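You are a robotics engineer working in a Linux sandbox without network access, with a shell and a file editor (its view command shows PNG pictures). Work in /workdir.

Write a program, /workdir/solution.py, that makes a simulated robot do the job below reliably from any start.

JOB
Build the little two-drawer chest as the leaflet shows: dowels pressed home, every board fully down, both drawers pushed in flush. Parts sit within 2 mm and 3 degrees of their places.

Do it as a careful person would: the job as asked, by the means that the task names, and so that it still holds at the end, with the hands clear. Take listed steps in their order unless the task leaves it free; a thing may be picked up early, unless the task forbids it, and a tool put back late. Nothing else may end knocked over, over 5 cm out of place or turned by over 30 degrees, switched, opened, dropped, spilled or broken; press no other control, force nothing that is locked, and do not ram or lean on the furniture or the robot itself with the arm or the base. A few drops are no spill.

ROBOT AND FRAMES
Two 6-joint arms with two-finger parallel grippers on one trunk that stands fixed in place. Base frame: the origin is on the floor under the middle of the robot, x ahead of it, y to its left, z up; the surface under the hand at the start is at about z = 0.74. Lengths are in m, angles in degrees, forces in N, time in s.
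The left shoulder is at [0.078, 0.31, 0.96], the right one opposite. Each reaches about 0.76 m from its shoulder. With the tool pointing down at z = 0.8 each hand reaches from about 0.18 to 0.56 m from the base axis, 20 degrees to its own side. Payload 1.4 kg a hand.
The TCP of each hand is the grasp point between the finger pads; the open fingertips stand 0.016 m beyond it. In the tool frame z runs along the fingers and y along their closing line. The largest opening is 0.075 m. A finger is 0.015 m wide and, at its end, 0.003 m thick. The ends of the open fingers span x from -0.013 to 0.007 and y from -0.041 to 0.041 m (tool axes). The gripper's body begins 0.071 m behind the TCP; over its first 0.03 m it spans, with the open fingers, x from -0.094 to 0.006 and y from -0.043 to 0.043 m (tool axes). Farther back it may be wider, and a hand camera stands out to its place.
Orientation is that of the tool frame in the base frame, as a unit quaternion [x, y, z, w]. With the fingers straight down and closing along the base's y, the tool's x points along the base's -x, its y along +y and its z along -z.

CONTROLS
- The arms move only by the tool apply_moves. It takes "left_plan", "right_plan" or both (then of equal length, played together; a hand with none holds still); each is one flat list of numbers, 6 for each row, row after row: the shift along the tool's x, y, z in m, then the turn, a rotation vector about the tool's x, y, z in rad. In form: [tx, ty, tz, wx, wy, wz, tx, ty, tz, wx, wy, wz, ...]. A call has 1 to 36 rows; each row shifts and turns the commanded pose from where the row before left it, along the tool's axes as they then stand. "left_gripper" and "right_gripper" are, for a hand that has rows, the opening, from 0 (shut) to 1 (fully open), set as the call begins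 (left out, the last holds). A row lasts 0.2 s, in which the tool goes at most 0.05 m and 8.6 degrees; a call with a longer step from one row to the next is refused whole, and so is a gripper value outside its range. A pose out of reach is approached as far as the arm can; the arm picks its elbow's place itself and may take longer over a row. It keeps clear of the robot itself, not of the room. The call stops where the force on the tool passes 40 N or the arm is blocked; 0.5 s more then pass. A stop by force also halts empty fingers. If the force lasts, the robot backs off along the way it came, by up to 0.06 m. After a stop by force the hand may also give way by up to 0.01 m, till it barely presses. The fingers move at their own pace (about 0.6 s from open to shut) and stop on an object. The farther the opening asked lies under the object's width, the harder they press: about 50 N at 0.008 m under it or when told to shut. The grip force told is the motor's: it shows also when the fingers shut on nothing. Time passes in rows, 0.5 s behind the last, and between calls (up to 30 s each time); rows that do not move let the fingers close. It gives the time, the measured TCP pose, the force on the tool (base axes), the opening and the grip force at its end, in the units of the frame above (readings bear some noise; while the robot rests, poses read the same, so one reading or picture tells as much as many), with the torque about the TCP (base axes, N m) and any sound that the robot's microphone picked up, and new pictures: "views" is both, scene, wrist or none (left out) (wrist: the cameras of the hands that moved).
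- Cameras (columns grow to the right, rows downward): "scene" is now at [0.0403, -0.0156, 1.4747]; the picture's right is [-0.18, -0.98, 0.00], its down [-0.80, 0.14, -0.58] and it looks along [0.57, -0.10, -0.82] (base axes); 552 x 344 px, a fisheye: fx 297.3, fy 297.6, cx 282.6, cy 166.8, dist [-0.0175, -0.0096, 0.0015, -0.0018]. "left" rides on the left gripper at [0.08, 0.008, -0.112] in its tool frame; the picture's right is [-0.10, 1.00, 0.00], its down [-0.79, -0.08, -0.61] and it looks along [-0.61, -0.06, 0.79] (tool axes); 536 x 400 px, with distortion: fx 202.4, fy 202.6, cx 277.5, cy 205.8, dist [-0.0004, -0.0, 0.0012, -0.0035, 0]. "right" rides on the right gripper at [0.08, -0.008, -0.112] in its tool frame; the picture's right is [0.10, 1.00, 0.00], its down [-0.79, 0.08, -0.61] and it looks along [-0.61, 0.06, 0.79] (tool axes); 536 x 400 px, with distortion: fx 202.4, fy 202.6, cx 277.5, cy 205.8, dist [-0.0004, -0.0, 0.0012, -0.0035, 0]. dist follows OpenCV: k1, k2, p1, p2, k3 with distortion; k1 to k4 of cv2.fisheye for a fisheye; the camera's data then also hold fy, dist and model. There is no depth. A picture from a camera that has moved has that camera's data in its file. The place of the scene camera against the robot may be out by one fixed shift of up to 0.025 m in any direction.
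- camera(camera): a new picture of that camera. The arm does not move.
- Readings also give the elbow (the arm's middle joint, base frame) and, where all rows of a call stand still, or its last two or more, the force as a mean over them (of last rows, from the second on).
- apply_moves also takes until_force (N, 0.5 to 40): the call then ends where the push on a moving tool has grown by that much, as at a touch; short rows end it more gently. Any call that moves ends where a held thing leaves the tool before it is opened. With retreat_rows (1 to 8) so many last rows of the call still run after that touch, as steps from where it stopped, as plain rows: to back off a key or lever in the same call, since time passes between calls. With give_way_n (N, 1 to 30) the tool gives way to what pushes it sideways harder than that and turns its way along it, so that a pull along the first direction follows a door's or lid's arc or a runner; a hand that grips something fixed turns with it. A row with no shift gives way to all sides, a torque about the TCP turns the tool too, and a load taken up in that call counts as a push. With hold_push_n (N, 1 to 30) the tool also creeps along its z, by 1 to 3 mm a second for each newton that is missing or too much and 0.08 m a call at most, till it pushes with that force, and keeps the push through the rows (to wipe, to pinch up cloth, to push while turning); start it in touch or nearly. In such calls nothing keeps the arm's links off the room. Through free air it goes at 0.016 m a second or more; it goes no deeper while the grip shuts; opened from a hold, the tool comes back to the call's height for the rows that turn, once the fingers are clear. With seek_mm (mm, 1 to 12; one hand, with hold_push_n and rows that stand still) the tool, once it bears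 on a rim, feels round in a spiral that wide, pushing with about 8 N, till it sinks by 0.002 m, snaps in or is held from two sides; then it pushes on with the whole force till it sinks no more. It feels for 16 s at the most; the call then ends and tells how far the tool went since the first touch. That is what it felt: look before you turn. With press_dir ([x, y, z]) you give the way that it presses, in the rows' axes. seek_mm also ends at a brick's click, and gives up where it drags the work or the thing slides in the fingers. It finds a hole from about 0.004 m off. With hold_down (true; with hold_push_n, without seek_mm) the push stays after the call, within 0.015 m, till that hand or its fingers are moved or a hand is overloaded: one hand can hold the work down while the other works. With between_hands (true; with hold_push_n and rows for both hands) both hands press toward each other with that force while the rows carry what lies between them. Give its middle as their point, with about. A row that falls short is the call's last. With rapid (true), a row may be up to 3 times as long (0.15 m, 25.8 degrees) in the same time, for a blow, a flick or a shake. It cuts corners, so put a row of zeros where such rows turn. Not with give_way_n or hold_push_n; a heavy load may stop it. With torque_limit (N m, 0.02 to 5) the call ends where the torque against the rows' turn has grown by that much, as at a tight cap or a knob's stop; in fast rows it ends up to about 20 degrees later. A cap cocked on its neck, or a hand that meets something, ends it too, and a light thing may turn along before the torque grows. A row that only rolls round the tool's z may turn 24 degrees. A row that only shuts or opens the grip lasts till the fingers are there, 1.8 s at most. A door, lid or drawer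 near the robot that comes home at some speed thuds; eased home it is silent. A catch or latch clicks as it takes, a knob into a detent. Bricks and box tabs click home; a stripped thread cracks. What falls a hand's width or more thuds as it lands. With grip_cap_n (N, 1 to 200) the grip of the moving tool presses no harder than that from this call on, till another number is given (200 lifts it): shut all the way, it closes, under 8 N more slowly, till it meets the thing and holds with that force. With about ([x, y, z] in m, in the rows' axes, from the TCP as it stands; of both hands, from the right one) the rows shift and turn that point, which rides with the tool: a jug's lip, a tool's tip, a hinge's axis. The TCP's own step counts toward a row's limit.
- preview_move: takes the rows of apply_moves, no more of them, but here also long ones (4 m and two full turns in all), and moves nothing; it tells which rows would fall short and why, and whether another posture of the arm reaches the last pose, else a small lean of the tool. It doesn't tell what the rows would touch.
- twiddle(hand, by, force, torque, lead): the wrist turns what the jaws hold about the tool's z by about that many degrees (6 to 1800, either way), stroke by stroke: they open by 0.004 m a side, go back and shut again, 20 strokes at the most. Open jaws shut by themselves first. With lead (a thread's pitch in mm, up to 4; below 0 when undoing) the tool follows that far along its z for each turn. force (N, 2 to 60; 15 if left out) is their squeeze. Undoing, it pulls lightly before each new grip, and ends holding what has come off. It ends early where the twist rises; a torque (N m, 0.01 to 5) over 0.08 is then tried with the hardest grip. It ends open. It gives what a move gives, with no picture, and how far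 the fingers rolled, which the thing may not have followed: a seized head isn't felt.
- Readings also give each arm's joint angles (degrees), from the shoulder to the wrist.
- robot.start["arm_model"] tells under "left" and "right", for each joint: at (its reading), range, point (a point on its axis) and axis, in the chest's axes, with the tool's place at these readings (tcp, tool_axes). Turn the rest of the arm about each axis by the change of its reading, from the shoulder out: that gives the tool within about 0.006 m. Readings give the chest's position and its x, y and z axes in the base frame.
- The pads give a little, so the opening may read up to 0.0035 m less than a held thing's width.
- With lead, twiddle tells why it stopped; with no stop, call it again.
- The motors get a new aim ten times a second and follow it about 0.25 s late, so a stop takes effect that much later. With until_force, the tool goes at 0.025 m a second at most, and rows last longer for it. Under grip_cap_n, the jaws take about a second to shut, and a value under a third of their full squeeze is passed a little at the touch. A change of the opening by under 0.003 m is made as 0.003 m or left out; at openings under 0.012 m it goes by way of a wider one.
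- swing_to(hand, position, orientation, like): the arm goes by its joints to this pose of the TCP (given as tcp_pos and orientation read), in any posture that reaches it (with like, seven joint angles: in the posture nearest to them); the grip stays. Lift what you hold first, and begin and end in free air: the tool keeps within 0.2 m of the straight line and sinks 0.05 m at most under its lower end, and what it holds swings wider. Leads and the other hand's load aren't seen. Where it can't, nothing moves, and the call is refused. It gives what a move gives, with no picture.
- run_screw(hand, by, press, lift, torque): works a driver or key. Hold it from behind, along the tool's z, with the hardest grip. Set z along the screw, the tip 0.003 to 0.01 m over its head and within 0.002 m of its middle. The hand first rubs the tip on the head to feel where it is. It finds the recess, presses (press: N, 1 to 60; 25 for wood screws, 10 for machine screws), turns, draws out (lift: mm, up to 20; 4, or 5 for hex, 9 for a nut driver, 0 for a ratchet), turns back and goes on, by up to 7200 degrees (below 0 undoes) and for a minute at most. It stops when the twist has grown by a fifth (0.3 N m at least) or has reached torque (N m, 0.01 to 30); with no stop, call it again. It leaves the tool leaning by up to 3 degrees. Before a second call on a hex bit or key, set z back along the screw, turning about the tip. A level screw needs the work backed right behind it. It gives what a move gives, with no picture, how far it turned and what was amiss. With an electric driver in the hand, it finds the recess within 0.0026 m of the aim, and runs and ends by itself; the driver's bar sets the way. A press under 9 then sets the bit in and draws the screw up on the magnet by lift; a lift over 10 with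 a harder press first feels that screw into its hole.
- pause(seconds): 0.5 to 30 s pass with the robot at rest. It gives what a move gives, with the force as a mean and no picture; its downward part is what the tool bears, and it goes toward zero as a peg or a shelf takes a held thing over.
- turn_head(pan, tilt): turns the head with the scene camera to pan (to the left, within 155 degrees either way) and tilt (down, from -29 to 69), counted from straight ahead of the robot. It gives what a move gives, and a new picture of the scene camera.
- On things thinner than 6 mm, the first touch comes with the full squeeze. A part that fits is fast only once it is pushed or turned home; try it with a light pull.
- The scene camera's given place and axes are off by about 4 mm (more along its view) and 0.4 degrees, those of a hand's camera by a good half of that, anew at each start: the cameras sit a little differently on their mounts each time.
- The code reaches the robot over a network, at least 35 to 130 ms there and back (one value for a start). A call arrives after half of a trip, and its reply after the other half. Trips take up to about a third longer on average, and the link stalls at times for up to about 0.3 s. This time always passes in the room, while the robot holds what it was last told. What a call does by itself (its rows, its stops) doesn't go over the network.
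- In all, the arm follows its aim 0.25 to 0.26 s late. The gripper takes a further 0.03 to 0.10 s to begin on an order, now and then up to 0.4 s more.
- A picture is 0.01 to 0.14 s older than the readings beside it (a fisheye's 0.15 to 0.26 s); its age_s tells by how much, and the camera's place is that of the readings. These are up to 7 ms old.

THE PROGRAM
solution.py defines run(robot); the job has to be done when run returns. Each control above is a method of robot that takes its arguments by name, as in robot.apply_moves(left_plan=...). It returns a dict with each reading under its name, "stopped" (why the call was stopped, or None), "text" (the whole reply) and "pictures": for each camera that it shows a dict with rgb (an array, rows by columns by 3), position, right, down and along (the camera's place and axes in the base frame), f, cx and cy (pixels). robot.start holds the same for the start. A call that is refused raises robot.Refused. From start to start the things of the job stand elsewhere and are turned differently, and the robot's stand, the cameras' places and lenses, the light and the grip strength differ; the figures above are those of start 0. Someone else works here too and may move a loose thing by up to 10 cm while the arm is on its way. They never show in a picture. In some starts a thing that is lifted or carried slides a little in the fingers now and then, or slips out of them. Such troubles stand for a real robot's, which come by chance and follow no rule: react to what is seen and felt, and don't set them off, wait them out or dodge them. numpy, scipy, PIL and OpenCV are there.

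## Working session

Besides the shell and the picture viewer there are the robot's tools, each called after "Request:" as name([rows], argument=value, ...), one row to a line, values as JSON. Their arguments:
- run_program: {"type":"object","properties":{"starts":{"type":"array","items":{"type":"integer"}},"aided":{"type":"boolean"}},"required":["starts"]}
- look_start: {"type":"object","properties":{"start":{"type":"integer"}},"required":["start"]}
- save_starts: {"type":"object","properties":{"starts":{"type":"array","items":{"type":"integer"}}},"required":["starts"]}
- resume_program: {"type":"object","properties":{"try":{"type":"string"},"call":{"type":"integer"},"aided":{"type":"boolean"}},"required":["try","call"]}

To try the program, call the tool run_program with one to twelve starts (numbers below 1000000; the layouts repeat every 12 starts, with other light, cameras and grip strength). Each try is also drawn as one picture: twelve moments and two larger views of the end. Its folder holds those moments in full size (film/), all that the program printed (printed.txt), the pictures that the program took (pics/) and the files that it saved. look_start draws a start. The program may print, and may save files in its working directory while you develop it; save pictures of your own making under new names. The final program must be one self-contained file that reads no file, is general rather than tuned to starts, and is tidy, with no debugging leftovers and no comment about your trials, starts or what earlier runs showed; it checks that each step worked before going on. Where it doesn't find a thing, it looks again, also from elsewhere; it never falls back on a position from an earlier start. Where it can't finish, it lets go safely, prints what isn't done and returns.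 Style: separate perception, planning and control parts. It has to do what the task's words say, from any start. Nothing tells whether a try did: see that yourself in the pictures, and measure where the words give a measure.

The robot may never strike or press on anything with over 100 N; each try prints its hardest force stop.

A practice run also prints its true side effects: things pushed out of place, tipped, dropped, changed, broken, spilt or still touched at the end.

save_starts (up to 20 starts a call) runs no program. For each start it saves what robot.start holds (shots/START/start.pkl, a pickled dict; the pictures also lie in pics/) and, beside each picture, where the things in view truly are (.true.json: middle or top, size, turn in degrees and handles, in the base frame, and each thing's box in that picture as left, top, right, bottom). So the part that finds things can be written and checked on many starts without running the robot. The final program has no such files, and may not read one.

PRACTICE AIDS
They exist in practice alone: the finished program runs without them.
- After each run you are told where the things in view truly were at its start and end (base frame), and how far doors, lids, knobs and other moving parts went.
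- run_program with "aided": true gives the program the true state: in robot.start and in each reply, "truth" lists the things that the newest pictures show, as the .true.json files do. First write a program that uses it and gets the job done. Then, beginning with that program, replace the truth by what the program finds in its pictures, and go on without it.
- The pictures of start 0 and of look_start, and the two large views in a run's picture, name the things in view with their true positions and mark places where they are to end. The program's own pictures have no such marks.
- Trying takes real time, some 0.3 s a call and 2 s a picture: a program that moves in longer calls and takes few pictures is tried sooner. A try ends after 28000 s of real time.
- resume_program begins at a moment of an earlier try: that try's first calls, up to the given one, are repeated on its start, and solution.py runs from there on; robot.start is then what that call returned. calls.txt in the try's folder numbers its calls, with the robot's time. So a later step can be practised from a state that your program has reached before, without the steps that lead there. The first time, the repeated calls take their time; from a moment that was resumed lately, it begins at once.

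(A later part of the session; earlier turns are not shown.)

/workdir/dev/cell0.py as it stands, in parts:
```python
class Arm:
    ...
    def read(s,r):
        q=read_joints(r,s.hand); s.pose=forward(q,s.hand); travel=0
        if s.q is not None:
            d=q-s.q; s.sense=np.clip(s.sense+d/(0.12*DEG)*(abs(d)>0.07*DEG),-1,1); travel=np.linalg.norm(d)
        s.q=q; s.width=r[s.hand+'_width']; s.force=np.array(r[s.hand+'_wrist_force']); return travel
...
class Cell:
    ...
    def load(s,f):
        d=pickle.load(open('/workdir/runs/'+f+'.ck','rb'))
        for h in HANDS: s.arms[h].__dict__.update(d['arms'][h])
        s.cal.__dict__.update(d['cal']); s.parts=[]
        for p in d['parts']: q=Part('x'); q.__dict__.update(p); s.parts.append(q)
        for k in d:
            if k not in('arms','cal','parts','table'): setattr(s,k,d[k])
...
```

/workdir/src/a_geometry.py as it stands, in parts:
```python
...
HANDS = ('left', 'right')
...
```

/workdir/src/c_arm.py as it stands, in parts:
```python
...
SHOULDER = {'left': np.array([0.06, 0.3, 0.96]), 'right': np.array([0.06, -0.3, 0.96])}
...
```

```bash
cd /workdir; cat src/e_calibration.py src/f_search.py
```

```text
class Calibration:
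    """Learns from the pictures where the hands truly are for given joint readings.

    A Kalman filter holds the board's pose in the base frame and, for each arm, a shift and a
    tilt of its base, joint offsets, sag, play, the camera's seat and a slowly changing rest.
    """

    BOARD = 4
    ARM = 35
    REST = np.r_[[0.15 * DEG] * 6, [0.4 * MM] * 3]
    PRIOR = np.r_[[12 * MM] * 3, [0.4 * DEG] * 2, np.array([1, 2, 2, 3, 2.5, 3.5]) * DEG, [0.7 * DEG] * 3,
                  [0.06 * DEG] * 6, [1.5 * MM] * 3, [0.2 * DEG] * 3, REST]
    PLAY = np.array([-0.03, -0.09, 0, -0.05, -0.1, -0.13]) * DEG
    NOISE = spread(0.15, 0.15, 0.15, 0.05, 0.05, 0.05)

    def __init__(self, seats):
        self.seat = seats
        self.fingers = {hand: inverse(seats[hand]) for hand in HANDS}
        self.state = np.zeros(self.BOARD + 2 * self.ARM)
        self.cov = np.diag(np.square(np.r_[np.zeros(self.BOARD), self.PRIOR, self.PRIOR]))

    def span(self, hand):
        first = self.BOARD + self.ARM * HANDS.index(hand)
        return slice(first, first + self.ARM)

    def board(self, state=None):
        """The board's pose in the base frame."""
        state = self.state if state is None else state
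        return pose(state[:3], rot_z(state[3]))

    def set_board(self, T, shift, turn):
        self.state[:self.BOARD] = *T[:3, 3], heading(T)
        self.doubt_board(shift, turn, lift=shift / 2)

    def doubt_board(self, shift, turn, lift=0.0):
        self.cov[:self.BOARD, :self.BOARD] += np.diag(np.square([shift, shift, lift, turn]))

    def terms(self, hand, state):
        """Board frame from the arm's own frame, and the camera's seat on the tool."""
        a = state[self.span(hand)]
        base = pose(SHOULDER[hand] + a[:3] + a[32:], rot_about([a[3], a[4], 0])) @ pose(-SHOULDER[hand])
        return inverse(self.board(state)) @ base, self.seat[hand] @ step_pose(a[20:26])

    def offsets(self, hand, q, sense, state):
        a = state[self.span(hand)]
        upper, fore, tool = np.sin([q[..., 1], q[..., 1] + q[..., 2] - FOREARM_BEND, q[..., 1:4].sum(axis=-1)])
        sag = np.stack([0 * upper, a[11] * (upper + fore), a[12] * fore, a[13] * tool, 0 * upper, 0 * upper], axis=-1)
        return a[5:11] + sag + (self.PLAY + a[14:20]) * sense + a[26:32]

    def camera(self, hand, q, sense, state=None):
        state = self.state if state is None else state
        frame, seat = self.terms(hand, state)
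        return frame @ forward(q + self.offsets(hand, q, sense, state), hand) @ seat

    def tool(self, hand, q, sense=0.0):
        """True pose of the fingers in the board frame."""
        return self.camera(hand, q, sense) @ self.fingers[hand]

    def joints(self, hand, tools, sense=0.0):
        """The readings at which the fingers are at one or many poses of the board frame."""
        frame, seat = self.terms(hand, self.state)
        true = backward(inverse(frame) @ tools @ inverse(seat @ self.fingers[hand]), hand)
        return true - self.offsets(hand, true - self.state[self.span(hand)][5:11], sense, self.state)

    def travelled(self, hand, angle):
        """The unexplained rest of the error fades and is renewed as the joints travel."""
        rest = np.arange(len(self.state))[self.span(hand)][26:]
        keep = np.exp(-0.04 - angle / (25 * DEG))
        self.state[rest] *= keep
        self.cov[rest] *= keep
        self.cov[:, rest] *= keep
        self.cov[rest, rest] += (1 - keep ** 2) * self.REST ** 2

    def expect(self, hand, q, sense):
        """The camera's pose, its covariance, and how it depends on the state."""
        T = self.camera(hand, q, sense)
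        H = np.zeros((6, len(self.state)))
        back = inverse(T)
        for i in np.r_[:self.BOARD, self.span(hand)]:
            state = self.state.copy()
            state[i] += 1e-6
            D = back @ self.camera(hand, q, sense, state)
            H[:, i] = np.array([D[0, 3], D[1, 3], D[2, 3], D[2, 1], D[0, 2], D[1, 0]]) / 1e-6
        return T, H @ self.cov @ H.T + self.NOISE, H

    def learn(self, hand, q, sense, picture):
        """Takes in a camera pose that was fitted with the expected one as its prior."""
        T, S, H = self.expect(hand, q, sense)
        gain = self.cov @ H.T @ np.linalg.inv(S)
        self.state += gain @ step_between(T, picture.pose)
        self.state += gain @ step_between(self.camera(hand, q, sense), picture.pose) * (np.trace(S[3:, 3:]) > DEG ** 2)
        values, vectors = np.linalg.eigh(S - picture.cov)
        self.cov -= gain @ (vectors * np.maximum(values, 0)) @ vectors.T @ gain.T
        self.cov = (self.cov + self.cov.T) / 2


def log_colours(picture):
    """Log colours of a picture, with its white taken as zero."""
    rgb = cv2.GaussianBlur(picture.rgb, (0, 0), 0.7)
    light = rgb.mean(axis=2)
    bright = (light > np.percentile(light, 85)) & (rgb.max(axis=2) < 250)
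    white = np.median(rgb[bright], axis=0) if bright.sum() > 200 else np.full(3, 240.0)
    return np.log((rgb + 6) / (white + 6)).astype(np.float32)


def find_board(picture, level):
    """The board's rough pose in the base frame, from its blue in a scene picture; or None."""
    r, g, b = cv2.split(log_colours(picture))
    blue = ((b - r > 0.22) & (b - g > 0.04) & (g - r > 0.04) & (b > -2.2)).astype(np.float32)
    white = ((r > -0.3) & (b > -0.3)).astype(np.float32)
    x, y = np.meshgrid(np.arange(-0.2, 0.21, 0.012), np.arange(-0.378, 0.39, 0.012))
    x, y = x.ravel(), y.ravel()
    inside = (np.abs(x) < 0.18) & (np.abs(y) < 0.35)
    slab = (np.abs(y) < 0.12) & ((np.abs(x - 0.085) < 0.055) | (np.abs(x + 0.1) < 0.055))
    points = np.c_[x, y, np.where(slab, np.where(x > 0, 0.017, 0.04), 0.0)]
    wants_blue = np.where(inside, np.where(slab, -1.0, 1.0), -1.5)

    def score(places):
        turns = np.array([rot_z(a) for a in places[:, 2]])
        world = np.einsum('nij,pj->npi', turns, points) + np.c_[places[:, :2], np.full(len(places), level)][:, None]
        pixels = picture.project(world)[0]
        return picture.sample(pixels, blue) @ wants_blue + 0.5 * picture.sample(pixels, white) @ slab

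    places = np.array(list(itertools.product(np.arange(0.3, 0.72, 0.03), np.arange(-0.3, 0.41, 0.03), [0.0])))
    best = places[score(places).argmax()]
    for size in (0.012, 0.006, 0.003):
        steps = np.arange(-2, 3) * size
        places = best + np.array(list(itertools.product(steps, steps, 4 * steps)))
        scores = score(places)
        best = places[scores.argmax()]
    return pose([best[0], best[1], level], rot_z(best[2])) if scores.max() > 0.12 * inside.sum() else None


def ramp(values, low, high):
    return np.clip((values - low) / (high - low), 0, 1)


def likeness(picture):
    """How much each pixel looks like wood (first layer) and like a drawer's pink front (second)."""
    r, g, b = cv2.split(log_colours(picture))
    lit = ramp(r, -2.7, -2.2)
    wood = ramp(r - b, 0.2, 0.42) * ramp(g - b, 0.1, 0.24) * lit
    pink = ramp(r - g, 0.1, 0.2) * ramp(b - g, -0.12, -0.04) * ramp(g - b, -0.36, -0.24) * lit
    return np.dstack([wood, pink])


def sight(picture, points):
    """How well a picture shows each point: 0 if hidden or outside, 1 if near and in the open."""
    if picture.free is None:
        grid = np.stack(np.meshgrid(*(np.arange(0, n, 3) for n in picture.size)), axis=-1)
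        depth = picture.solids.cast(picture.pose[:3, 3], picture.rays(grid))[0]
        picture.free = cv2.erode(np.minimum(depth, 9).astype(np.float32), np.ones((2, 2)))
    pixels, depth = picture.project(points)
    cells = np.clip(np.nan_to_num(pixels / 3 + 1), 0, np.array(picture.free.shape[::-1]) - 1).astype(int)
    seen = picture.inside(pixels, 6) & (depth > 0.04) & (picture.free[cells[..., 1], cells[..., 0]] > depth - 0.002)
    return pixels, seen * np.minimum(1, picture.focal[0] * 0.0009 / np.maximum(depth, 0.01)) ** 2


def plan_view(pictures, points):
    """The likeness at a grid of points, averaged over the pictures that see them, and its weight."""
    total, weight = np.zeros(points.shape[:-1] + (2,), np.float32), np.zeros(points.shape[:-1], np.float32)
    for picture in pictures:
        pixels, seen = sight(picture, points)
        total += picture.sample(pixels, likeness(picture)) * seen[..., None]
        weight += seen
    return total / (weight[..., None] + 1e-3), weight


def stencil(boxes, angle, cell, radius):
    """A mask of rectangles (x0, x1, y0, y1 in millimetres), turned about the middle of the mask."""
    steps = np.arange(-radius, radius + 1) * cell / MM
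    x, y = np.meshgrid(steps, steps, indexing='ij')
    u, v = x * np.cos(angle) + y * np.sin(angle), y * np.cos(angle) - x * np.sin(angle)
    soft = cell / MM / 2
    return np.max([ramp(np.minimum(np.minimum(u - x0, x1 - u), np.minimum(v - y0, y1 - v)), -soft, soft)
                   for x0, x1, y0, y1 in boxes], axis=0).astype(np.float32)


def cover(values, known, mask, usual):
    """Mean of the known values under a mask, at each place; the usual value stands for the rest."""
    share = cv2.filter2D((known * (values - usual)).astype(np.float32), -1, mask / mask.sum())
    return usual + share


def peaks(scores, least, apart, count):
    """Places (turn, row, column) of the best scores, each some cells apart from the better ones."""
    best, found = scores.max(axis=0), []
    while len(found) < count and best.max() > least:
        i, j = np.unravel_index(best.argmax(), best.shape)
        found.append((scores[:, i, j].argmax(), i, j))
        best[max(i - apart, 0):i + apart + 1, max(j - apart, 0):j + apart + 1] = -np.inf
    return found


def field(cell, area):
    """A grid of points over an area (x0, x1, y0, y1) of the board's plane."""
    x, y = np.meshgrid(np.arange(*area[:2], cell), np.arange(*area[2:], cell), indexing='ij')
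    return np.stack([x, y, 0 * x], axis=-1)


def ground(parts, points):
    """Height of the highest thing under each point."""
    height = np.full(points.shape[:-1], TABLE * MM)
    for part in parts:
        local = apply(inverse(part.pose), points * [1, 1, 0] + [0, 0, part.pose[2, 3]])[..., :2]
        for lo, hi, _ in part.boxes:
            over = np.all((local >= lo[:2]) & (local <= hi[:2]), axis=-1)
            height = np.where(over, np.maximum(height, part.pose[2, 3] + hi[2]), height)
    return height


def drawer_evidence(picture, area):
    """Rays of a picture that reach the board's level in the area, and what their pixels look like."""
    pixels = np.stack(np.meshgrid(*(np.arange(0, n, 2) for n in picture.size)), axis=-1).reshape(-1, 2)
    points = picture.on_level(pixels, 0.002)
    near = np.all((points[:, :2] > np.array(area[0::2]) - 0.1) & (points[:, :2] < np.array(area[1::2]) + 0.1), axis=1)
    pixels = pixels[near & (sight(picture, points)[1] > 0)]
    return picture.pose[:3, 3], picture.rays(pixels), likeness(picture)[pixels[:, 1], pixels[:, 0]]


def drawer_match(evidence, places):
    """How well a drawer at each place (x, y, turn) explains the wood and pink pixels."""
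    eye, rays, like = evidence
    c, s = np.cos(places[:, 2:]), np.sin(places[:, 2:])
    dx, dy = eye[0] - places[:, :1], eye[1] - places[:, 1:2]
    start = [c * dx + s * dy + 0.06, c * dy - s * dx, eye[2]]
    slope = [1 / (v + 1e-9) for v in (c * rays[:, 0] + s * rays[:, 1], c * rays[:, 1] - s * rays[:, 0], rays[:, 2])]

    def meet(*box):
        ends = [[(box[2 * i + j] * MM - start[i]) * slope[i] for j in (0, 1)] for i in range(3)]
        enter = [np.minimum(*pair) for pair in ends]
        first = np.maximum(np.maximum(enter[0], enter[1]), enter[2])
        last = np.minimum(np.minimum(np.maximum(*ends[0]), np.maximum(*ends[1])), np.maximum(*ends[2]))
        return np.where(first < last, first, np.inf), first > enter[2]

    front, (body, through_wall) = meet(0, 8, -55, 55, 0, 73)[0], meet(8, 119, -50, 50, 0, 63)
    pink = np.isfinite(front) & ~(through_wall & (body < front))
    wood = np.isfinite(body) & ~pink
    return pink @ (2 * like[:, 1] + 0.2 * like[:, 0] - 0.6) + wood @ (like[:, 0] + 0.2 * like[:, 1] - 0.45)


def spot_drawer(picture, area):
    """The pose at which a drawer best explains what the known things do not; or None."""
    eye, rays, like = drawer_evidence(picture, area)
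    spots = (eye + rays * (0.04 - eye[2]) / rays[:, 2:])[:, :2]
    middles = field(0.014, area).reshape(-1, 3)[:, :2]
    filled = np.array([like[np.abs(spots - middle).max(axis=1) < 0.04].sum() for middle in middles])
    middles = middles[np.argsort(-filled)[:80]]
    near = np.abs(spots[:, None] - middles).max(axis=2).min(axis=1) < 0.11
    places = np.array([[x, y, a] for x, y in middles for a in np.arange(0, 360, 15) * DEG])
    for size in (0.006, 0.004, 0.002, 0):
        scores = np.concatenate([drawer_match((eye, rays[near], like[near]), batch)
                                 for batch in np.array_split(places, len(places) // 60 + 1)])
        best = places[np.argsort(-scores)[:8]]
        places = np.repeat(best, 25, axis=0) + np.random.default_rng(0).normal(size=(200, 3)) * [size, size, 14 * size]
        places = np.vstack([best, places])
    return pose([*best[0, :2], 0], rot_z(best[0, 2])) @ pose([-0.06, 0, 0]) if scores.max() > 60 else None


def spot_dowels(pictures, parts, area):
    """Poses at which a dowel may stand in the holder or lie on one of the parts or on the table."""
    found = []
    for x, y in HOLDER_HOLES:
        shaft = np.array([[[x, y, z] for z in (19, 22, 25, 28, 30)]]) * MM
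        like, weight = plan_view(pictures, shaft)
        if weight.min() > 0.1 and like[..., 0].mean() > 0.5:
            found.append(pose((x * MM, y * MM, 0.018)))
    cell, angles = 0.0015, np.arange(0, 180, 12) * DEG
    points = field(cell, area)
    points[..., 2] = ground(parts, points) + 0.0045
    like, weight = plan_view(pictures, points)
    known = weight > 0.05
    ring = [(-13, 13, 8, 11), (-13, 13, -11, -8), (19, 23, -5, 5), (-23, -19, -5, 5)]
    scores = np.array([cover(like[..., 0], known, stencil([(-13, 13, -2.5, 2.5)], angle, cell, 16), 0.2)
                       - 0.7 * cover(like[..., 0], known, stencil(ring, angle, cell, 16), 0.1) for angle in angles])
    return found + [pose(points[i, j], rot_z(angles[k]) @ rot_y(np.pi / 2)) for k, i, j in peaks(scores, 0.36, 4, 16)]
```

```bash
cd /workdir; cat dev/env.py dev/cell0.py dev/dbg.py dev/mk.sh dev/t13.py dev/view.py
```

```text
import glob as _g
for _f in sorted(_g.glob('/workdir/src/[a-z]_*.py'))+['/workdir/dev/dbg.py']: exec(compile(open(_f).read(),_f,'exec'))
class Arm:
    def __init__(s,hand,r):
        s.hand=hand; s.sense=np.zeros(6); s.q=None; s.read(r); s.command=s.pose
    def read(s,r):
        q=read_joints(r,s.hand); s.pose=forward(q,s.hand); travel=0
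        if s.q is not None:
            d=q-s.q; s.sense=np.clip(s.sense+d/(0.12*DEG)*(abs(d)>0.07*DEG),-1,1); travel=np.linalg.norm(d)
        s.q=q; s.width=r[s.hand+'_width']; s.force=np.array(r[s.hand+'_wrist_force']); return travel
def strip(r):
    o=dict(r)
    if 'pictures' in o: o['pictures']={c:{k:v for k,v in p.items() if k!='rgb'} for c,p in o['pictures'].items()}
    return o
class Cell:
    def __init__(s,robot):
        s.r=robot; st=robot.start; s.n=0; s.keys=set(st); s.ims=[]; s.log=[('start',{},strip(st))]; s.last=st
        s.arms={h:Arm(h,st) for h in HANDS}
        s.cal=Calibration({h:inverse(s.arms[h].pose)@Picture(st['pictures'][h]).given if h in st.get('pictures',{}) else np.eye(4) for h in HANDS})
        s.parts=[make_board(),make_upright('partition',54.2,185),make_upright('right',67.5,232),make_upright('left',67.5,279),make_back(),make_top()]
        s.table=Part('table',[(-220,400,-900,900,-60,-9,GREY)],edges=False); s.extra=[]
    def call(s,name,**k):
        r=getattr(s.r,name)(**k); s.n+=1; s.log.append((name,k,strip(r)))
        if 'left_tcp_pos' in r:
            s.last=r
            for h,a in s.arms.items():
                t=a.read(r)
                if t>0.15*DEG: s.cal.travelled(h,t)
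        return r
    def save(s): pickle.dump(s.log,open('log.pkl','wb'))
    def tool(s,h): a=s.arms[h]; return s.cal.tool(h,a.q,a.sense)
    def rows(s,h,qs,step=0.035,turn=6):
        a=s.arms[h]; q=backward(a.command,h); P=[a.command]
        for g in qs:
            for n in range(1,300):
                Q=[P[-1]]+[forward(q+(g-q)*(i+1)/n,h) for i in range(n)]; D=np.array([step_between(Q[i],Q[i+1]) for i in range(n)])
                if np.linalg.norm(D[:,:3],axis=1).max()<=step and np.linalg.norm(D[:,3:],axis=1).max()<=turn*DEG: break
            P+=Q[1:]; q=g
        return [step_between(P[i],P[i+1]) for i in range(len(P)-1)],P[-1]
    def qgo(s,h,qs,step=0.035,turn=6,pad=0,grip=None,**k):
        rows,end=s.rows(h,qs,step,turn); rows+=[np.zeros(6)]*pad
        if grip is not None: k[h+'_gripper']=float(np.clip(grip/FULL_OPENING,0,1))
        while len(rows)>36: s.call('apply_moves',**{h+'_plan':[float(v) for v in np.concatenate(rows[:30])]},**{a:b for a,b in k.items() if a!='views'}); rows=rows[30:]
        r=s.call('apply_moves',**{h+'_plan':[float(v) for v in np.concatenate(rows)]},**k); s.arms[h].command=s.arms[h].pose if 'is now the measured one' in r['text'] else end
        odd=[(a,b) for a,b in r.items() if a not in s.keys and a not in('truth','pictures','stops so far') and 'allow a turn' not in a and 'mean force' not in a and 'stopped in' not in a]
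        if r['stopped'] or odd: print('   !',s.n,str(r['stopped'])[:90],odd)
        return r
    def go(s,h,T,**k):
        q=s.cal.joints(h,T); assert joint_room(q)>-3*DEG,('unreachable',h,T[:3,3],q/DEG); return s.qgo(h,[q],**k)
    def hands(s):
        out=[]
        for h in HANDS:
            g=Part(h+' hand',hand_boxes(s.arms[h].width),at=s.tool(h),edges=False); g.hand=h; out.append(g)
        return out
    def look(s,*hs,reply=None,free=()):
        pics=[]
        for h in hs:
            r=reply if reply and h in reply.get('pictures',{}) else s.call('camera',camera=h)
            p=Picture(r['pictures'][h],h); a=s.arms[h]; p.pose,p.cov,_=s.cal.expect(h,a.q,a.sense); p.before=p.pose; p.n=len(s.log)-1; pics.append(p)
        for p in s.parts:
            if p.hand: a=s.arms[p.hand]; p.pose=s.cal.camera(p.hand,a.q,a.sense)@p.grip
        q=fit(pics,s.parts,free,[s.table]+s.hands()+s.extra); s.q=q; s.pics=pics
        for p in pics:
            a=s.arms[p.hand]; t=p.outline.trust[p.outline.owner==0] if hasattr(p,'outline') else np.zeros(0)
            p.good=(t>0.4).sum()>0.55*len(t)
            if p.good: s.cal.learn(p.hand,a.q,a.sense,p)
            for b in free:
                if b.hand==p.hand: b.grip=inverse(p.pose)@b.pose
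        return pics
    def settle(s,h,T,tol=0.4*MM,n=5,point=(0,0,TIP),say=False,**k):
        a=s.arms[h]; out=[]
        for i in range(n+1):
            d=s.cal.joints(h,T,a.sense)-a.q; goal=s.cal.joints(h,T,np.where(abs(d)>0.15*DEG,np.sign(d),a.sense)); d=goal-a.q
            e=np.linalg.norm(apply(s.tool(h),point)-apply(T,point)); out.append(float(round(e*1e3,1)))
            if (e<tol and abs(d).max()<0.5*DEG) or i==n: break
            lead=backward(a.command,h)-a.q; move=abs(d)>np.array([.03,.03,.04,.06,.08,.25])*DEG
            new=np.where(move,np.where(lead*np.sign(d)>0.4*STICKING,lead,0.8*STICKING*np.sign(d))+d,lead)
            s.qgo(h,[a.q+new],**k)
        if say: print('settle',h,out)
        return e
    def tr(s,*names):
        B=inverse(s.cal.board())
        for t in s.last.get('truth',[]):
            if any(n in t['name'] for n in names): print('    T',t['name'],t['centre'],t['yaw'],t['tilt'],t['foot_top_z'])
    def park(s,h,**k):
        sg=1 if h=='left' else -1
        return s.qgo(h,[backward(pose([0.28,sg*0.53,0.97],tool_axes(sg*20*DEG,15*DEG)),h)],**k)
    def begin(s):
        for h in HANDS: s.park(h)
        r=s.call('turn_head',pan=6.0,tilt=55.0); B=find_board(Picture(r['pictures']['scene']),0.749); s.cal.set_board(B,15*MM,1.2*DEG)
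        for h in HANDS:
            sg=1 if h=='left' else -1; n=0
            for x,y,z,tilt,roll,da in ((-0.03,0.1,0.2,15,0,0),(0.0,0.06,0.17,25,50,0),(-0.02,0.12,0.16,20,-50,0),(-0.05,0.08,0.15,25,0,30),(-0.03,0.12,0.16,25,0,-25)):
                p=np.array([x,sg*y,z]); d=apply(B,p)-SHOULDER[h]; R=tool_axes(np.arctan2(d[1],d[0])-sg*da*DEG,tilt*DEG,roll*DEG)
                while joint_room(s.cal.joints(h,pose(p,R)))<3*DEG and p[0]>-0.3: p=p-0.01*unit(d*[1,1,0])
                r=s.go(h,pose(p,R),pad=1,views='wrist'); pic,=s.look(h,reply=r)
                if s.verbose: print(h,s.q['work board'],(step_between(pic.before,pic.pose)*[1e3,1e3,1e3,57,57,57]).round(1))
            s.park(h)
    def push(s,h,T,F,point=(0,0,TIP),**k):
        q=s.cal.joints(h,T); J=jacobian(q,h,point)[:3]; F=s.cal.board()[:3,:3]@np.array(F,float)
        return s.qgo(h,[q+J.T@F/STIFFNESS],**k)
    def felt(s,h,point=(0,0,TIP)):
        a=s.arms[h]; J=jacobian(a.q,h,point)[:3]; tau=(backward(a.command,h)-a.q)*STIFFNESS; w=1/(STICKING*STIFFNESS+0.02)
        return np.linalg.lstsq(J.T*w[:,None],tau*w,rcond=None)[0]
    def resync(s,h,T=None):
        a=s.arms[h]; a.command=a.pose if T is None else T
        return s.call('swing_to',hand=h,position=[float(v) for v in a.command[:3,3]],orientation=[float(v) for v in Rotation.from_matrix(a.command[:3,:3]).as_quat()])
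    def shot(s,name,crop=(170,130,200,150),sc=3):
        ims=[overlay(p,sc,crop,name) for p in s.pics]; s.ims=getattr(s,'ims',[])+ims
    def keep(s,name,**extra):
        d={k:v for k,v in s.__dict__.items() if k not in('r','log','pics','ims','last')}; d.update(extra)
        pickle.dump(dict(d,arms={h:a.__dict__ for h,a in s.arms.items()},cal=s.cal.__dict__,parts=[p.__dict__ for p in s.parts],table=None),open(name+'.ck','wb')); print('checkpoint',name,s.n)
    def load(s,f):
        d=pickle.load(open('/workdir/runs/'+f+'.ck','rb'))
        for h in HANDS: s.arms[h].__dict__.update(d['arms'][h])
        s.cal.__dict__.update(d['cal']); s.parts=[]
        for p in d['parts']: q=Part('x'); q.__dict__.update(p); s.parts.append(q)
        for k in d:
            if k not in('arms','cal','parts','table'): setattr(s,k,d[k])
    def hold(s,d): return inverse(s.cal.fingers[d.hand])@d.grip
import pickle,sys,os,glob,time
np.set_printoptions(precision=4, suppress=True, linewidth=200)
def overlay(pic,sc=2,crop=None,txt=''):
    im=cv2.resize(np.clip(pic.rgb,0,255).astype(np.uint8)[...,::-1],None,fx=sc,fy=sc,interpolation=cv2.INTER_CUBIC)
    o=getattr(pic,'outline',None)
    if o is not None:
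        for px,t in zip(o.pixels,o.trust):
            a,b=((px+0.5)*sc-0.5)*16; cv2.line(im,tuple(a.astype(int)),tuple(b.astype(int)),(0,255,0) if t>0.4 else (0,0,255),1,cv2.LINE_AA,4)
    if pic.hand: im=im[::-1,::-1].copy()
    if crop: x,y,w,h=[int(c*sc) for c in crop]; im=im[y:y+h,x:x+w].copy()
    cv2.putText(im,txt,(5,15),0,0.5,(0,255,255),1)
    return im
def montage(ims,cols,out='/tmp/a.png'):
    H=max(i.shape[0] for i in ims);W=max(i.shape[1] for i in ims)
    ims=[cv2.copyMakeBorder(i,0,H-i.shape[0],0,W-i.shape[1],0) for i in ims]
    while len(ims)%cols: ims.append(np.zeros_like(ims[0]))
    cv2.imwrite(out,np.vstack([np.hstack(ims[r:r+cols]) for r in range(0,len(ims),cols)]))
def truth_board(L):
    tb=[t for e in L for t in e[2].get('truth',[]) if 'plinth' in t['name']][0]
    return pose([tb['centre'][0],tb['centre'][1],0.749],rot_z((tb['yaw']+90)*DEG))@pose([-0.085,0,0])
def load_log(run):
    L=pickle.load(open(f'runs/{run}/log.pkl','rb'))
    for c in ('left','right','scene'):
        files=sorted(glob.glob(f'runs/{run}/pics/*_{c}.png'),key=lambda f:int(os.path.basename(f).split('_')[0])); ps=[e[2]['pictures'][c] for e in L if c in e[2].get('pictures',{})]
        for p,f in zip(ps,files if len(files)==len(ps) else files[len(files)-len(ps):]): p['file']=f
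    return L
def with_rgb(run,i,r):
    r=dict(r); r['pictures']={c:dict(p,rgb=cv2.imread(p['file'])[...,::-1]) for c,p in r.get('pictures',{}).items()}; return r
class Replay:
    def __init__(s,run): s.run=run; s.L=load_log(run); s.i=0; s.start=with_rgb(run,0,s.L[0][2])
    def __getattr__(s,name):
        def f(**k):
            s.i+=1; assert s.L[s.i][0]==name,(s.i,name,s.L[s.i][0]); return with_rgb(s.run,s.i,s.L[s.i][2])
        return f
#!/bin/bash
# usage: mk.sh files... : dev build of solution.py
cd /workdir; cat src/[a-e]_*.py > solution.py; echo "import pickle,time,os,sys" >> solution.py; echo "np.set_printoptions(precision=4, suppress=True, linewidth=200)" >> solution.py; cat "$@" >> solution.py; python3 -m py_compile solution.py
exec(open('dev/env.py').read())
table=Part('table',[(-220,400,-900,900,-60,-9,GREY)],edges=False)
def blk(pic):
    g=Part('g',hand_boxes(0),at=pic.pose@pic.tool,edges=False); g.hand=pic.hand
    return [table,g]
def load010(st):
    L=pickle.load(open(f'runs/010_start{st}/log.pkl','rb')); B=truth_board(L); T={}
    for e in L:
        for t in e[2].get('truth',[]):
            if 'drawer' in t['name'] or 'dowel' in t['name']: T[tuple(np.round(t['centre'],2))]=t
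    parts=[make_board()]+[make_upright(n) for n in UPRIGHTS]+[make_back(),make_top()]; pics=[]
    for n,k,r in L[1:]:
        for h,d in r.get('pictures',{}).items():
            if h=='scene': continue
            pic=Picture(d,h); pic.tool=inverse(pic.given)@pose(r[h+'_tcp_pos'],Rotation.from_quat(r[h+'_orientation']).as_matrix())
            pic.pose=inverse(B)@pic.given; pic.cov=spread(10,10,10,3,3,3); q=fit([pic],parts,blockers=blk(pic))[parts[0]]
            if q[1]>0.55*q[0]: pics.append(pic)
    sc=Picture(L[3][2]['pictures']['scene']); sc.pose=inverse(B)@sc.given; sc.cov=spread(15,15,15,.6,.6,.6); q=fit([sc],parts,blockers=[table]); sc.q=q[parts[0]]
    return B,T,parts,pics,sc
def refine(pics,parts,part,cov):
    for p in pics: p.cov=spread(.2,.2,.2,.05,.05,.05); p.keep=p.pose
    part.cov=cov; q=fit(pics,parts+[part],[part],[table])[part]
    for p in pics: p.pose=p.keep
    return q
ims=[]
for st in map(int,sys.argv[1:]):
    B,T,parts,pics,sc=load010(st); t0=time.time()
    for p in pics: p.solids=Solids(parts+blk(p)); p.free=None
    area=(-0.24,0.3,-0.42,0.1); out=[]
    for k in range(3):
        sc.solids=Solids(parts+[table]); sc.free=None
        P=spot_drawer(sc,area)
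        if P is None: break
        d=make_drawer(P); err=lambda:round(float(min(np.linalg.norm(apply(B@d.pose,[.0495,0,.0365])-t['centre']) for t in T.values()))*1e3,1); e0=err()
        q=refine([sc],parts,d,spread(5,5,2,1,1,4)); e1=err()
        out.append((e0,q,e1)); parts.append(d)
    t1=time.time()
    for p in pics: p.solids=Solids(parts+blk(p)); p.free=None
    o2=[]; n=len(parts)
    for P in spot_dowels(pics,parts,area):
        d=make_dowel(P)
        if len(parts)>n and Solids(parts[n:]).distance(P[None,:3,3])[0]<0.002: continue
        q=refine(pics,parts,d,spread(1.5,2,3,8,6,1)); c=apply(B@d.pose,[0,0,0]); e=min(np.linalg.norm(c-t['centre']) for t in T.values())
        o2.append((q,round(float(e)*1e3,1)) if e<0.003 else (q,(d.pose[:3,3]*1e3).round().astype(int).tolist()))
        if q[1]>0.55*q[0]: parts.append(d)
    print(st,len(pics),sc.q,out,[o for o in o2 if o[0][1]>0.5*o[0][0]],round(t1-t0,1),round(time.time()-t1,1))
    pts=field(0.0015,area); pts[...,2]=ground(parts[:n],pts)+0.0045; like,w=plan_view(pics,pts)
    ims.append((np.dstack([(w<0.05)*.5,like[...,0],like[...,1]])*255).astype(np.uint8)[::-1,::-1].copy())
montage(ims,4)
def view(c,h,cam,target,roll=0,v=-0.45):
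    # tool pose with the camera at cam and the target in the free part of the picture
    seat=inverse(c.cal.fingers[h]); a=unit(np.subtract(target,cam)); d=unit(np.array([0,0,1.])-a*a[2])
    Rw=np.array([np.cross(d,a),d,a]).T@rot_z(roll)@rot_x(np.arctan(v))
    return pose(cam,Rw)@inverse(seat)
```

View /workdir/start0/pics/000_scene.png

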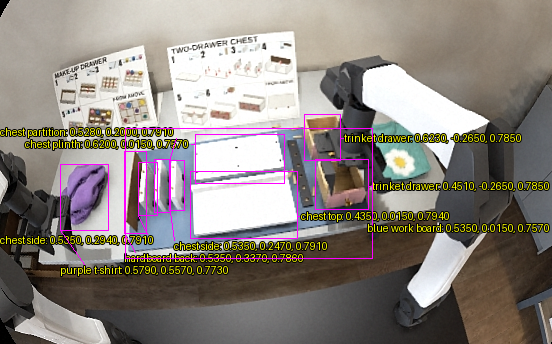

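```bash
cd /workdir; cat dev/x5.py dev/x6.py dev/x7.py; ls runs; ls shots/0 shots/0/pics; cat shots/0/pics/*scene*.true.json | head -c 3500
```

```text
def run(robot):
    c=Cell(robot); c.verbose=False; h='right'; a=c.arms[h]
    try:
        c.begin()
        d=make_dowel('d'); d.pose=pose([-0.06,-0.178,0.017]); d.cov=spread(1,1,3,3,3,1); c.parts.append(d)
        R=tool_axes(10*DEG,8*DEG); g=np.array([-3,0,-1.])*MM
        def tool_at(p): return pose(p-R@g,R)
        T=tool_at(np.array([-0.06,-0.178,0.033]))
        c.go(h,shifted(T,[0,0,0.1]),grip=0.022)
        c.go(h,shifted(T,[0,0,0.03]),pad=1); c.look(h,free=[d]); c.shot('over'); c.keep('over')
        T=tool_at(apply(d.pose,[0,0,0.015])); c.go(h,T,step=0.008,pad=1); print('err',(step_between(T,c.tool(h))*1e3)[:3].round(1))
        r=c.qgo(h,[backward(a.command,h)],pad=4,grip=0); print('w',a.width,r['right_grasp_force'])
        d.hand=h; d.grip=inverse(c.cal.camera(h,a.q,a.sense))@d.pose
        c.go(h,shifted(T,[0,0,0.07]),step=0.01)
        c.go(h,pose([0.043,-0.08,0.017+0.045],R)); c.go(h,pose([0.043,-0.08,0.017+0.036],R),pad=1)
        def see(n):
            d.cov=spread(1.5,1,1.5,4,4,1); c.look(h,free=[d]); c.shot(n); H=c.hold(d)
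            print(n,'foot',(apply(H,[0,0,-0.015])*1e3).round(1),'ang',(np.arctan2(-H[0,2],-H[2,2])/DEG).round(1),c.q['d'],'tipB',(apply(c.tool(h)@H,[0,0,-0.015])*1e3).round(1),a.force,a.width)
        see('held'); c.keep('held')
        pt=apply(c.hold(d),[0,0,-0.015])
        def tool_for(p): return pose(p-R@pt,R)
        P=np.array([0.043,-0.08,0.017])
        for F in (1,3,6,10,15,20):
            c.push(h,tool_for(P),[0,0,-F],pt,step=0.004,pad=1); see('z%d'%F)
        for F in (2,4):
            c.push(h,tool_for(P),[F,0,-10],pt,step=0.004,pad=1); see('x%d'%F)
        for F in (-2,-4):
            c.push(h,tool_for(P),[F,0,-10],pt,step=0.004,pad=1); see('x%d'%F)
    finally: c.save(); montage(c.ims,4,'m.png')
def run(robot):
    c=Cell(robot); c.load('015_start22/held'); h='right'; a=c.arms[h]; d=c.parts[-1]
    try:
        def see(n,s=0.5):
            d.cov=spread(s,s,s,2,2,1); c.look(h,free=[d]); c.shot(n)
        H=c.hold(d); pt=apply(H,[0,0,-0.015]); R=tool_axes(10*DEG,8*DEG); R=rot_about(np.cross(R@H[:3,2],[0,0,1]))@R
        hole=np.array([*HOLES[0],17])*MM
        def tool_for(p): return pose(p-R@pt,R)
        tip=lambda:((apply(c.tool(h)@c.hold(d),[0,0,-0.015])-hole)*1e3).round(1)
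        c.go(h,tool_for(hole+[0,0,0.02]),step=0.015); c.go(h,tool_for(hole+[0,0,0.006]),step=0.005,pad=1); see('hover'); print('hover',tip())
        c.go(h,tool_for(hole+[0,0,-0.002]),step=0.003,pad=1); see('land'); print('land',tip())
        dirn=(a.command[:3,:3].T@(a.pose[:3,:3]@c.tool(h)[:3,:3].T@[0,0,-1.]))
        t0=c.last['t']; r=c.call('apply_moves',right_plan=[0.0]*6*10,hold_push_n=10,seek_mm=6,press_dir=[float(v) for v in dirn]); print(r['t']-t0,r['text'][r['text'].find('head pan'):][20:]); k=tip(); see('seek'); print(k,tip(),a.force,c.hold(d)[:3,3])
        for F in (15,20,25,30):
            t0=c.last['t']; r=c.call('apply_moves',right_plan=[0.0]*6*10,hold_push_n=F,press_dir=[float(v) for v in dirn]); print(F,round(r['t']-t0,1),r['text'][r['text'].find('head pan'):][25:]); k=tip(); see('p%d'%F); print(k,tip(),a.force,c.hold(d)[:3,3])
    finally: c.save(); montage(c.ims,4,'m.png')
def run(robot):
    c=Cell(robot); c.load('015_start22/over'); c.parts.pop(); out=[]
    try:
        rng=np.random.default_rng(0); c.go('right',shifted(c.tool('right'),[-0.03,0,0.12])); c.park('right')
        pts=np.array([[x,y,z] for b in hand_boxes(0.075) for x in b[0:2] for y in b[2:4] for z in b[4:6]])*MM
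        h='left'
        def tour(N,tg,dirs,dist,ok):
            n=0
            for it in range(100000):
                if n>=N: break
                tgt=np.array(tg()); cam=tgt+rng.uniform(*dist)*unit(dirs())
                T=view(c,h,cam,tgt,rng.uniform(-1.5,1.5),rng.uniform(-0.6,-0.3)); q=c.cal.joints(h,T)
                if joint_room(q)<3*DEG: continue
                q0=c.arms[h].q
                if not all(ok(apply(c.cal.tool(h,q0+(q-q0)*s),pts)) for s in np.linspace(0,1,10)): continue
                r=c.go(h,T,pad=1,views='wrist'); p,=c.look(h,reply=r); n+=1; out.append((len(c.log)-1,p.pose,c.tool('right'),c.arms['right'].width))
            print(n,it)
        high=lambda P:np.all(P[:,2]>np.where(P[:,0]>-0.2,0.10,0.03))
        tour(3,lambda:[-0.09,0.322,0.005],lambda:[rng.uniform(-1,0),rng.uniform(0.2,1),rng.uniform(0.5,1.5)],(0.13,0.2),high)
        tour(3,lambda:[-0.06,0.27,0.005],lambda:[rng.uniform(-1,-0.5),rng.uniform(-0.3,0.2),rng.uniform(0.5,1.5)],(0.13,0.2),high)
        tour(2,lambda:[-0.12,0.05,0.01],lambda:[rng.uniform(-1,-0.7),rng.uniform(0,0.6),rng.uniform(0.1,0.35)],(0.15,0.25),high)
        c.park('left'); B=inverse(c.cal.board())
        for roll,w in ((0,0.0),(90,0.02),(-70,0.02)):
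            c.go('right',B@pose([0.40,-0.12,0.90],tool_axes(25*DEG,15*DEG,roll*DEG)),grip=w,pad=2); c.look('right')
            R=apply(c.tool('right'),np.r_[pts,[[-0.044,0,-0.2],[-0.044,0,-0.26]]])
            tour(2,lambda:apply(c.tool('right'),[0,0,-0.08]),lambda:[rng.uniform(-.5,.5),1,rng.uniform(-0.2,0.6)],(0.2,0.28),lambda P:high(P) and np.linalg.norm(P[:,None]-R,axis=2).min()>0.06)
            c.park('left')
    finally: c.save(); pickle.dump(out,open('out.pkl','wb'))
002_start3
003_start0
004_start0
005_start0
006_start0
007_start0
008_start0
009_start1
009_start15
009_start3
010_start0
010_start1
010_start10
010_start11
010_start2
010_start3
010_start4
010_start5
010_start6
010_start7
010_start8
010_start9
011_start0
012_start0
013_start6
014_start10
015_start22
016_start22
017_start22
018_start22
019_start22
shots/0:
pics
start.pkl

shots/0/pics:
000_left.json
000_left.png
000_left.true.json
000_right.json
000_right.png
000_right.true.json
000_scene.json
000_scene.png
000_scene.true.json
{"time_s": 0.0, "things": [{"name": "chest plinth", "centre": [0.62, 0.015, 0.757], "size": [0.27, 0.135, 0.017], "yaw": -90.0, "tilt": 0, "foot_top_z": [0.749, 0.766], "box": [195, 134, 284, 183]}, {"name": "chest side", "centre": [0.535, 0.294, 0.791], "size": [0.015, 0.135, 0.084], "yaw": -90.0, "tilt": 0, "foot_top_z": [0.749, 0.833], "box": [138, 162, 157, 215]}, {"name": "chest partition", "centre": [0.528, 0.2, 0.791], "size": [0.015, 0.122, 0.084], "yaw": -90.0, "tilt": 0, "foot_top_z": [0.749, 0.833], "box": [169, 160, 184, 210]}, {"name": "chest side", "centre": [0.535, 0.247, 0.791], "size": [0.015, 0.135, 0.084], "yaw": -90.0, "tilt": 0, "foot_top_z": [0.749, 0.833], "box": [154, 159, 170, 212]}, {"name": "hardboard back", "centre": [0.535, 0.337, 0.786], "size": [0.249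, 0.003, 0.074], "yaw": 0.0, "tilt": 0, "foot_top_z": [0.749, 0.823], "box": [124, 151, 146, 233]}, {"name": "chest top", "centre": [0.435, 0.015, 0.794], "size": [0.27, 0.135, 0.041], "yaw": -90.0, "tilt": 0, "foot_top_z": [0.774, 0.815], "box": [190, 171, 297, 238]}, {"name": "trinket drawer", "centre": [0.451, -0.265, 0.785], "size": [0.111, 0.139, 0.073], "yaw": -90.0, "tilt": 0, "foot_top_z": [0.749, 0.822], "box": [315, 159, 368, 209]}, {"name": "trinket drawer", "centre": [0.623, -0.265, 0.785], "size": [0.111, 0.139, 0.073], "yaw": -90.0, "tilt": 0, "foot_top_z": [0.749, 0.822], "box": [304, 114, 340, 160]}, {"name": "fluted dowel", "centre": [0.51, -0.143, 0.753], "size": [0.008, 0.008, 0.03], "yaw": 88.0, "tilt": 90, "foot_top_z": [0.749, 0.757]}, {"name": "fluted dowel", "centre": [0.46, -0.189, 0.753], "size": [0.008, 0.008, 0.03], "yaw": 73.0, "tilt": 90, "foot_top_z": [0.749, 0.757]}, {"name": "fluted dowel", "centre": [0.709, -0.187, 0.753], "size": [0.008, 0.008, 0.03], "yaw": 15.0, "tilt": 90, "foot_top_z": [0.749, 0.757]}, {"name": "fluted dowel", "centre": [0.67, -0.186, 0.753], "size": [0.008, 0.008, 0.03], "yaw": -4.0, "tilt": 90, "foot_top_z": [0.749, 0.757]}, {"name": "fluted dowel", "centre": [0.737, -0.126, 0.744], "size": [0.008, 0.008, 0.03], "yaw": 5.0, "tilt": 90, "foot_top_z": [0.74, 0.748]}, {"name": "fluted dowel", "centre": [0.534, -0.136, 0.753], "size": [0.008, 0.008, 0.03], "yaw": 57.0, "tilt": 90, "foot_top_z": [0.749, 0.757]}, {"name": "blue work board", "centre": [0.535, 0.015, 0.757], "size": [0.7, 0.36, 0.034], "yaw": -90.0, "tilt": 0, "foot_top_z": [0.74, 0.774], "box": [125, 128, 372, 258]}, {"name": "purple t-shirt", "centre": [0.579, 0.557, 0.773], "corners": [[0.458, 0.578, 0.75], [0.622, 0.468, 0.785], [0.674, 0.53, 0.764],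 [0.57, 0.682, 0.745]], "top_z": 0.833, "own_corners": [[0.601, 0.501, 0.741], [0.554, 0.551, 0.741], [0.59, 0.663, 0.744], [0.615, 0.585, 0.741]], "lies_open": 0.18, "neck": [0.609, 0.57, 0.802], "box": [60, 164, 108, 230]}]}
```

```bash
cd /workdir; cat > /tmp/q.py <<'E'
exec(open('dev/env.py').read())
L=pickle.load(open('runs/016_start22/log.pkl','rb'))
for n,k,r in L[3:]:
    print(n,{a:b for a,b in k.items() if 'plan' not in a and a!='press_dir'},r.get('t'),r.get('right_tcp_pos'),r.get('right_wrist_force'),r.get('right_mean force'))
print([e[2]['text'] for e in L if 'seek_mm' in e[1]][0])
for st in range(12):
    L=pickle.load(open(f'runs/010_start{st}/log.pkl','rb')); T={}
    for e in L:
        for t in e[2].get('truth',[]):
            if 'dowel' in t['name']: T[tuple(np.round(t['centre'],2))]=t
    print(st,[(round(float(min(np.linalg.norm((t['centre']-SHOULDER[h])[:2]) for h in HANDS)),3),t['yaw']) for t in T.values() if t['foot_top_z'][0]<0.747])
E
python3 /tmp/q.py; ls -la --time-style=full-iso runs/010_start0 runs/010_start1 runs/010_start11 | grep -E "log.pkl|film.png"; tail -3 runs/010_start0/calls.txt;  ls -la --time-style=full-iso runs/015_start22 runs/015_start22/pics | head -50 | awk '{print $7,$9}' | tr '\n' ' '; tail -1 runs/015_start22/calls.txt
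```

```text
-rw-r--r--  1 agent agent 1231737 1970-01-01 00:00:00.000000000 +0000 film.png
-rw-r--r--  1 agent agent 6339737 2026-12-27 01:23:27.889968621 +0000 log.pkl
-rw-r--r--  1 agent agent 1250661 1970-01-01 00:00:00.000000000 +0000 film.png
-rw-r--r--  1 agent agent 6339041 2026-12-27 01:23:17.802719309 +0000 log.pkl
-rw-r--r--  1 agent agent 1233252 1970-01-01 00:00:00.000000000 +0000 film.png
-rw-r--r--  1 agent agent 6338508 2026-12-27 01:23:29.623680134 +0000 log.pkl
7 13.7 s apply_moves
8 15.3 s apply_moves
9 19.3 s apply_moves
    01:59:38.306060166 . 02:08:53.278083573 .. 00:00:00.000000000 calls.txt 01:59:38.294060165 film 00:00:00.000000000 film.png 01:59:09.302100280 held.ck 01:59:27.717056981 log.pkl 01:59:27.858059725 m.png 01:59:05.101045665 over.ck 01:59:27.658758020 pics 01:59:27.710059719 printed.txt 01:58:48.348949123 solution.py       01:59:27.658758020 . 01:59:38.306060166 .. 00:00:00.000000000 000_left.json 00:00:00.000000000 000_left.png 00:00:00.000000000 000_right.json 00:00:00.000000000 000_right.png 00:00:00.000000000 000_scene.json 00:00:00.000000000 000_scene.png 00:00:00.000000000 003_scene.json 00:00:00.000000000 003_scene.png 00:00:00.000000000 004_left.json 00:00:00.000000000 004_left.png 00:00:00.000000000 006_left.json 00:00:00.000000000 006_left.png 00:00:00.000000000 007_left.json 00:00:00.000000000 007_left.png 00:00:00.000000000 009_left.json 00:00:00.000000000 009_left.png 00:00:00.000000000 010_left.json 00:00:00.000000000 010_left.png 00:00:00.000000000 013_right.json 00:00:00.000000000 013_right.png 00:00:00.000000000 015_right.json 00:00:00.000000000 015_right.png 00:00:00.000000000 016_right.json 00:00:00.000000000 016_right.png 00:00:00.000000000 018_right.json 00:00:00.000000000 018_right.png 00:00:00.000000000 019_right.json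 00:00:00.000000000 019_right.png 00:00:00.000000000 024_right.json 00:00:00.000000000 024_right.png 00:00:00.000000000 032_right.json 44 83.4 s cameraTraceback (most recent call last):
  File "/tmp/q.py", line 2, in <module>
    L=pickle.load(open('runs/016_start22/log.pkl','rb'))
                  ~~~~^^^^^^^^^^^^^^^^^^^^^^^^^^^^^^^^^
FileNotFoundError: [Errno 2] No such file or directory: 'runs/016_start22/log.pkl'
```

```bash
cd /workdir; ls runs/016_start22 runs/017_start22 runs/018_start22; sed -i 's/016_start22/017_start22/' /tmp/q.py; python3 /tmp/q.py
```

```text
runs/016_start22:
calls.txt
film
film.png
pics
printed.txt
solution.py

runs/017_start22:
calls.txt
film
film.png
in.ck
log.pkl
m.png
pics
printed.txt
solution.py

runs/018_start22:
calls.txt
film
film.png
log.pkl
m.png
pics
printed.txt
solution.py
camera {'camera': 'right'} None None None None
apply_moves {} 66.1 [0.5381, -0.1737, 0.7959] [4.7, 1.1, 7.0] None
camera {'camera': 'right'} None None None None
apply_moves {} 67.7 [0.5375, -0.1736, 0.7952] [3.5, 1.3, 9.8] [3.84, 1.11, 10.79]
camera {'camera': 'right'} None None None None
apply_moves {} 69.3 [0.5372, -0.1723, 0.7941] [0.1, 0.1, 12.8] [-0.81, 0.11, 12.68]
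camera {'camera': 'right'} None None None None
apply_moves {} 70.9 [0.5371, -0.1719, 0.7936] [1.0, 0.7, 17.3] [1.33, 0.39, 16.82]
camera {'camera': 'right'} None None None None
apply_moves {} 72.5 [0.5367, -0.1718, 0.7923] [1.2, -0.2, 20.3] [1.96, 0.11, 20.77]
camera {'camera': 'right'} None None None None
apply_moves {} 74.1 [0.5364, -0.1716, 0.7915] [0.9, 0.0, 25.2] [0.28, -0.25, 24.04]
camera {'camera': 'right'} None None None None
apply_moves {} 75.7 [0.535, -0.1718, 0.7891] [-3.0, -1.4, 26.7] [-1.32, -0.38, 27.78]
camera {'camera': 'right'} None None None None
apply_moves {} 77.5 [0.5333, -0.173, 0.7836] [-2.2, 0.2, 31.0] [-1.38, -0.32, 30.42]
camera {'camera': 'right'} None None None None
apply_moves {} 79.1 [0.5332, -0.1729, 0.7829] [0.7, 0.1, 33.2] [0.27, 0.09, 33.47]
camera {'camera': 'right'} None None None NoneTraceback (most recent call last):
  File "/tmp/q.py", line 5, in <module>
    print([e[2]['text'] for e in L if 'seek_mm' in e[1]][0])
          ~~~~~~~~~~~~~~~~~~~~~~~~~~~~~~~~~~~~~~~~~~~~~~^^^
IndexError: list index out of range
```

```bash
cd /workdir; sed -i 's/017_start22/018_start22/' /tmp/q.py; python3 /tmp/q.py; echo; cat runs/016_start22/printed.txt | head -20
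```

```text
camera {'camera': 'right'} None None None None
apply_moves {} 66.1 [0.5382, -0.1733, 0.7979] [-0.7, -0.6, -0.2] None
camera {'camera': 'right'} None None None None
apply_moves {'hold_push_n': 10, 'seek_mm': 6} 83.7 [0.5376, -0.1793, 0.7897] [3.1, 4.0, 10.1] [-0.14, 0.58, 9.25]
camera {'camera': 'right'} None None None None
apply_moves {'hold_push_n': 15} 86.5 [0.5376, -0.1794, 0.7861] [-1.1, 2.7, 12.7] [-0.93, 2.62, 14.04]
camera {'camera': 'right'} None None None None
apply_moves {'hold_push_n': 20} 89.3 [0.5375, -0.1791, 0.7825] [-1.6, 2.2, 18.7] [-0.06, 2.23, 19.38]
camera {'camera': 'right'} None None None None
apply_moves {'hold_push_n': 25} 92.1 [0.5365, -0.1796, 0.7805] [-2.3, 0.9, 25.0] [-1.72, 1.82, 24.24]
camera {'camera': 'right'} None None None None
apply_moves {'hold_push_n': 30} 94.9 [0.5347, -0.1802, 0.7765] [-1.6, 2.6, 29.1] [-2.15, 2.13, 28.71]
camera {'camera': 'right'} None None None None
t: 83.7
left_tcp_pos: [0.2809, 0.5308, 0.9696]
left_orientation: [-0.175, 0.976, 0.025, 0.128]
left_wrist_force: [-0.7, -0.1, -0.8]
left_mean force: [0.36, 0.29, -0.11]
left_ft_torque: [0.01, 0.0, 0.01]
left_width: 0.075
left_grasp_force: 0.1
left_joint angles: [-46.2, 6.3, 0.0, 99.5, 60.5, 83.7, -25.2]
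left_elbow: [0.0942, 0.3351, 1.2219]
right_tcp_pos: [0.5376, -0.1793, 0.7897]
right_orientation: [-0.054, 0.994, 0.018, 0.091]
right_wrist_force: [3.1, 4.0, 10.1]
right_mean force: [-0.14, 0.58, 9.25]
right_ft_torque: [0.03, -0.04, -0.05]
right_width: 0.0066
right_grasp_force: 55.3
right_joint angles: [13.5, 59.2, 0.0, 58.7, 51.5, 89.8, 7.2]
right_elbow: [0.2998, -0.243, 1.0951]
right joints allow a turn about the tool's z of: [110.0, -120.0]
the right tool went since the first touch: [-0.0002, -0.0042, -0.0054]
chest position: [-0.0004, 0.0003, 0.96]
chest axes: [[1.0, 0.0, 0.0002], [0.0, 1.0, -0.0001], [-0.0002, 0.0001, 1.0]]
head pan, tilt: [6.0, 55.0]
0 [(0.699, 5.0)]
1 [(0.697, 135.0)]
2 [(0.69, -9.0)]
3 []
4 [(0.687, -166.0)]
5 []
6 [(0.623, -33.0)]
7 [(0.645, 14.0)]
8 []
9 [(0.654, 45.0)]
10 [(0.668, -21.0)]
11 [(0.705, 2.0)]

Traceback (most recent call last):
  File "solution.py", line 868, in run
    c=Cell(robot); c.load('015_start22/held'); h='right'; a=c.arms[h]; d=c.parts[-1]
  File "solution.py", line 765, in __init__
    s.cal=Calibration({h:inverse(s.arms[h].pose)@Picture(st['pictures'][h]).given for h in HANDS})
                                                         ~~~~~~~~~~~~~~^^^
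KeyError: 'left'
```

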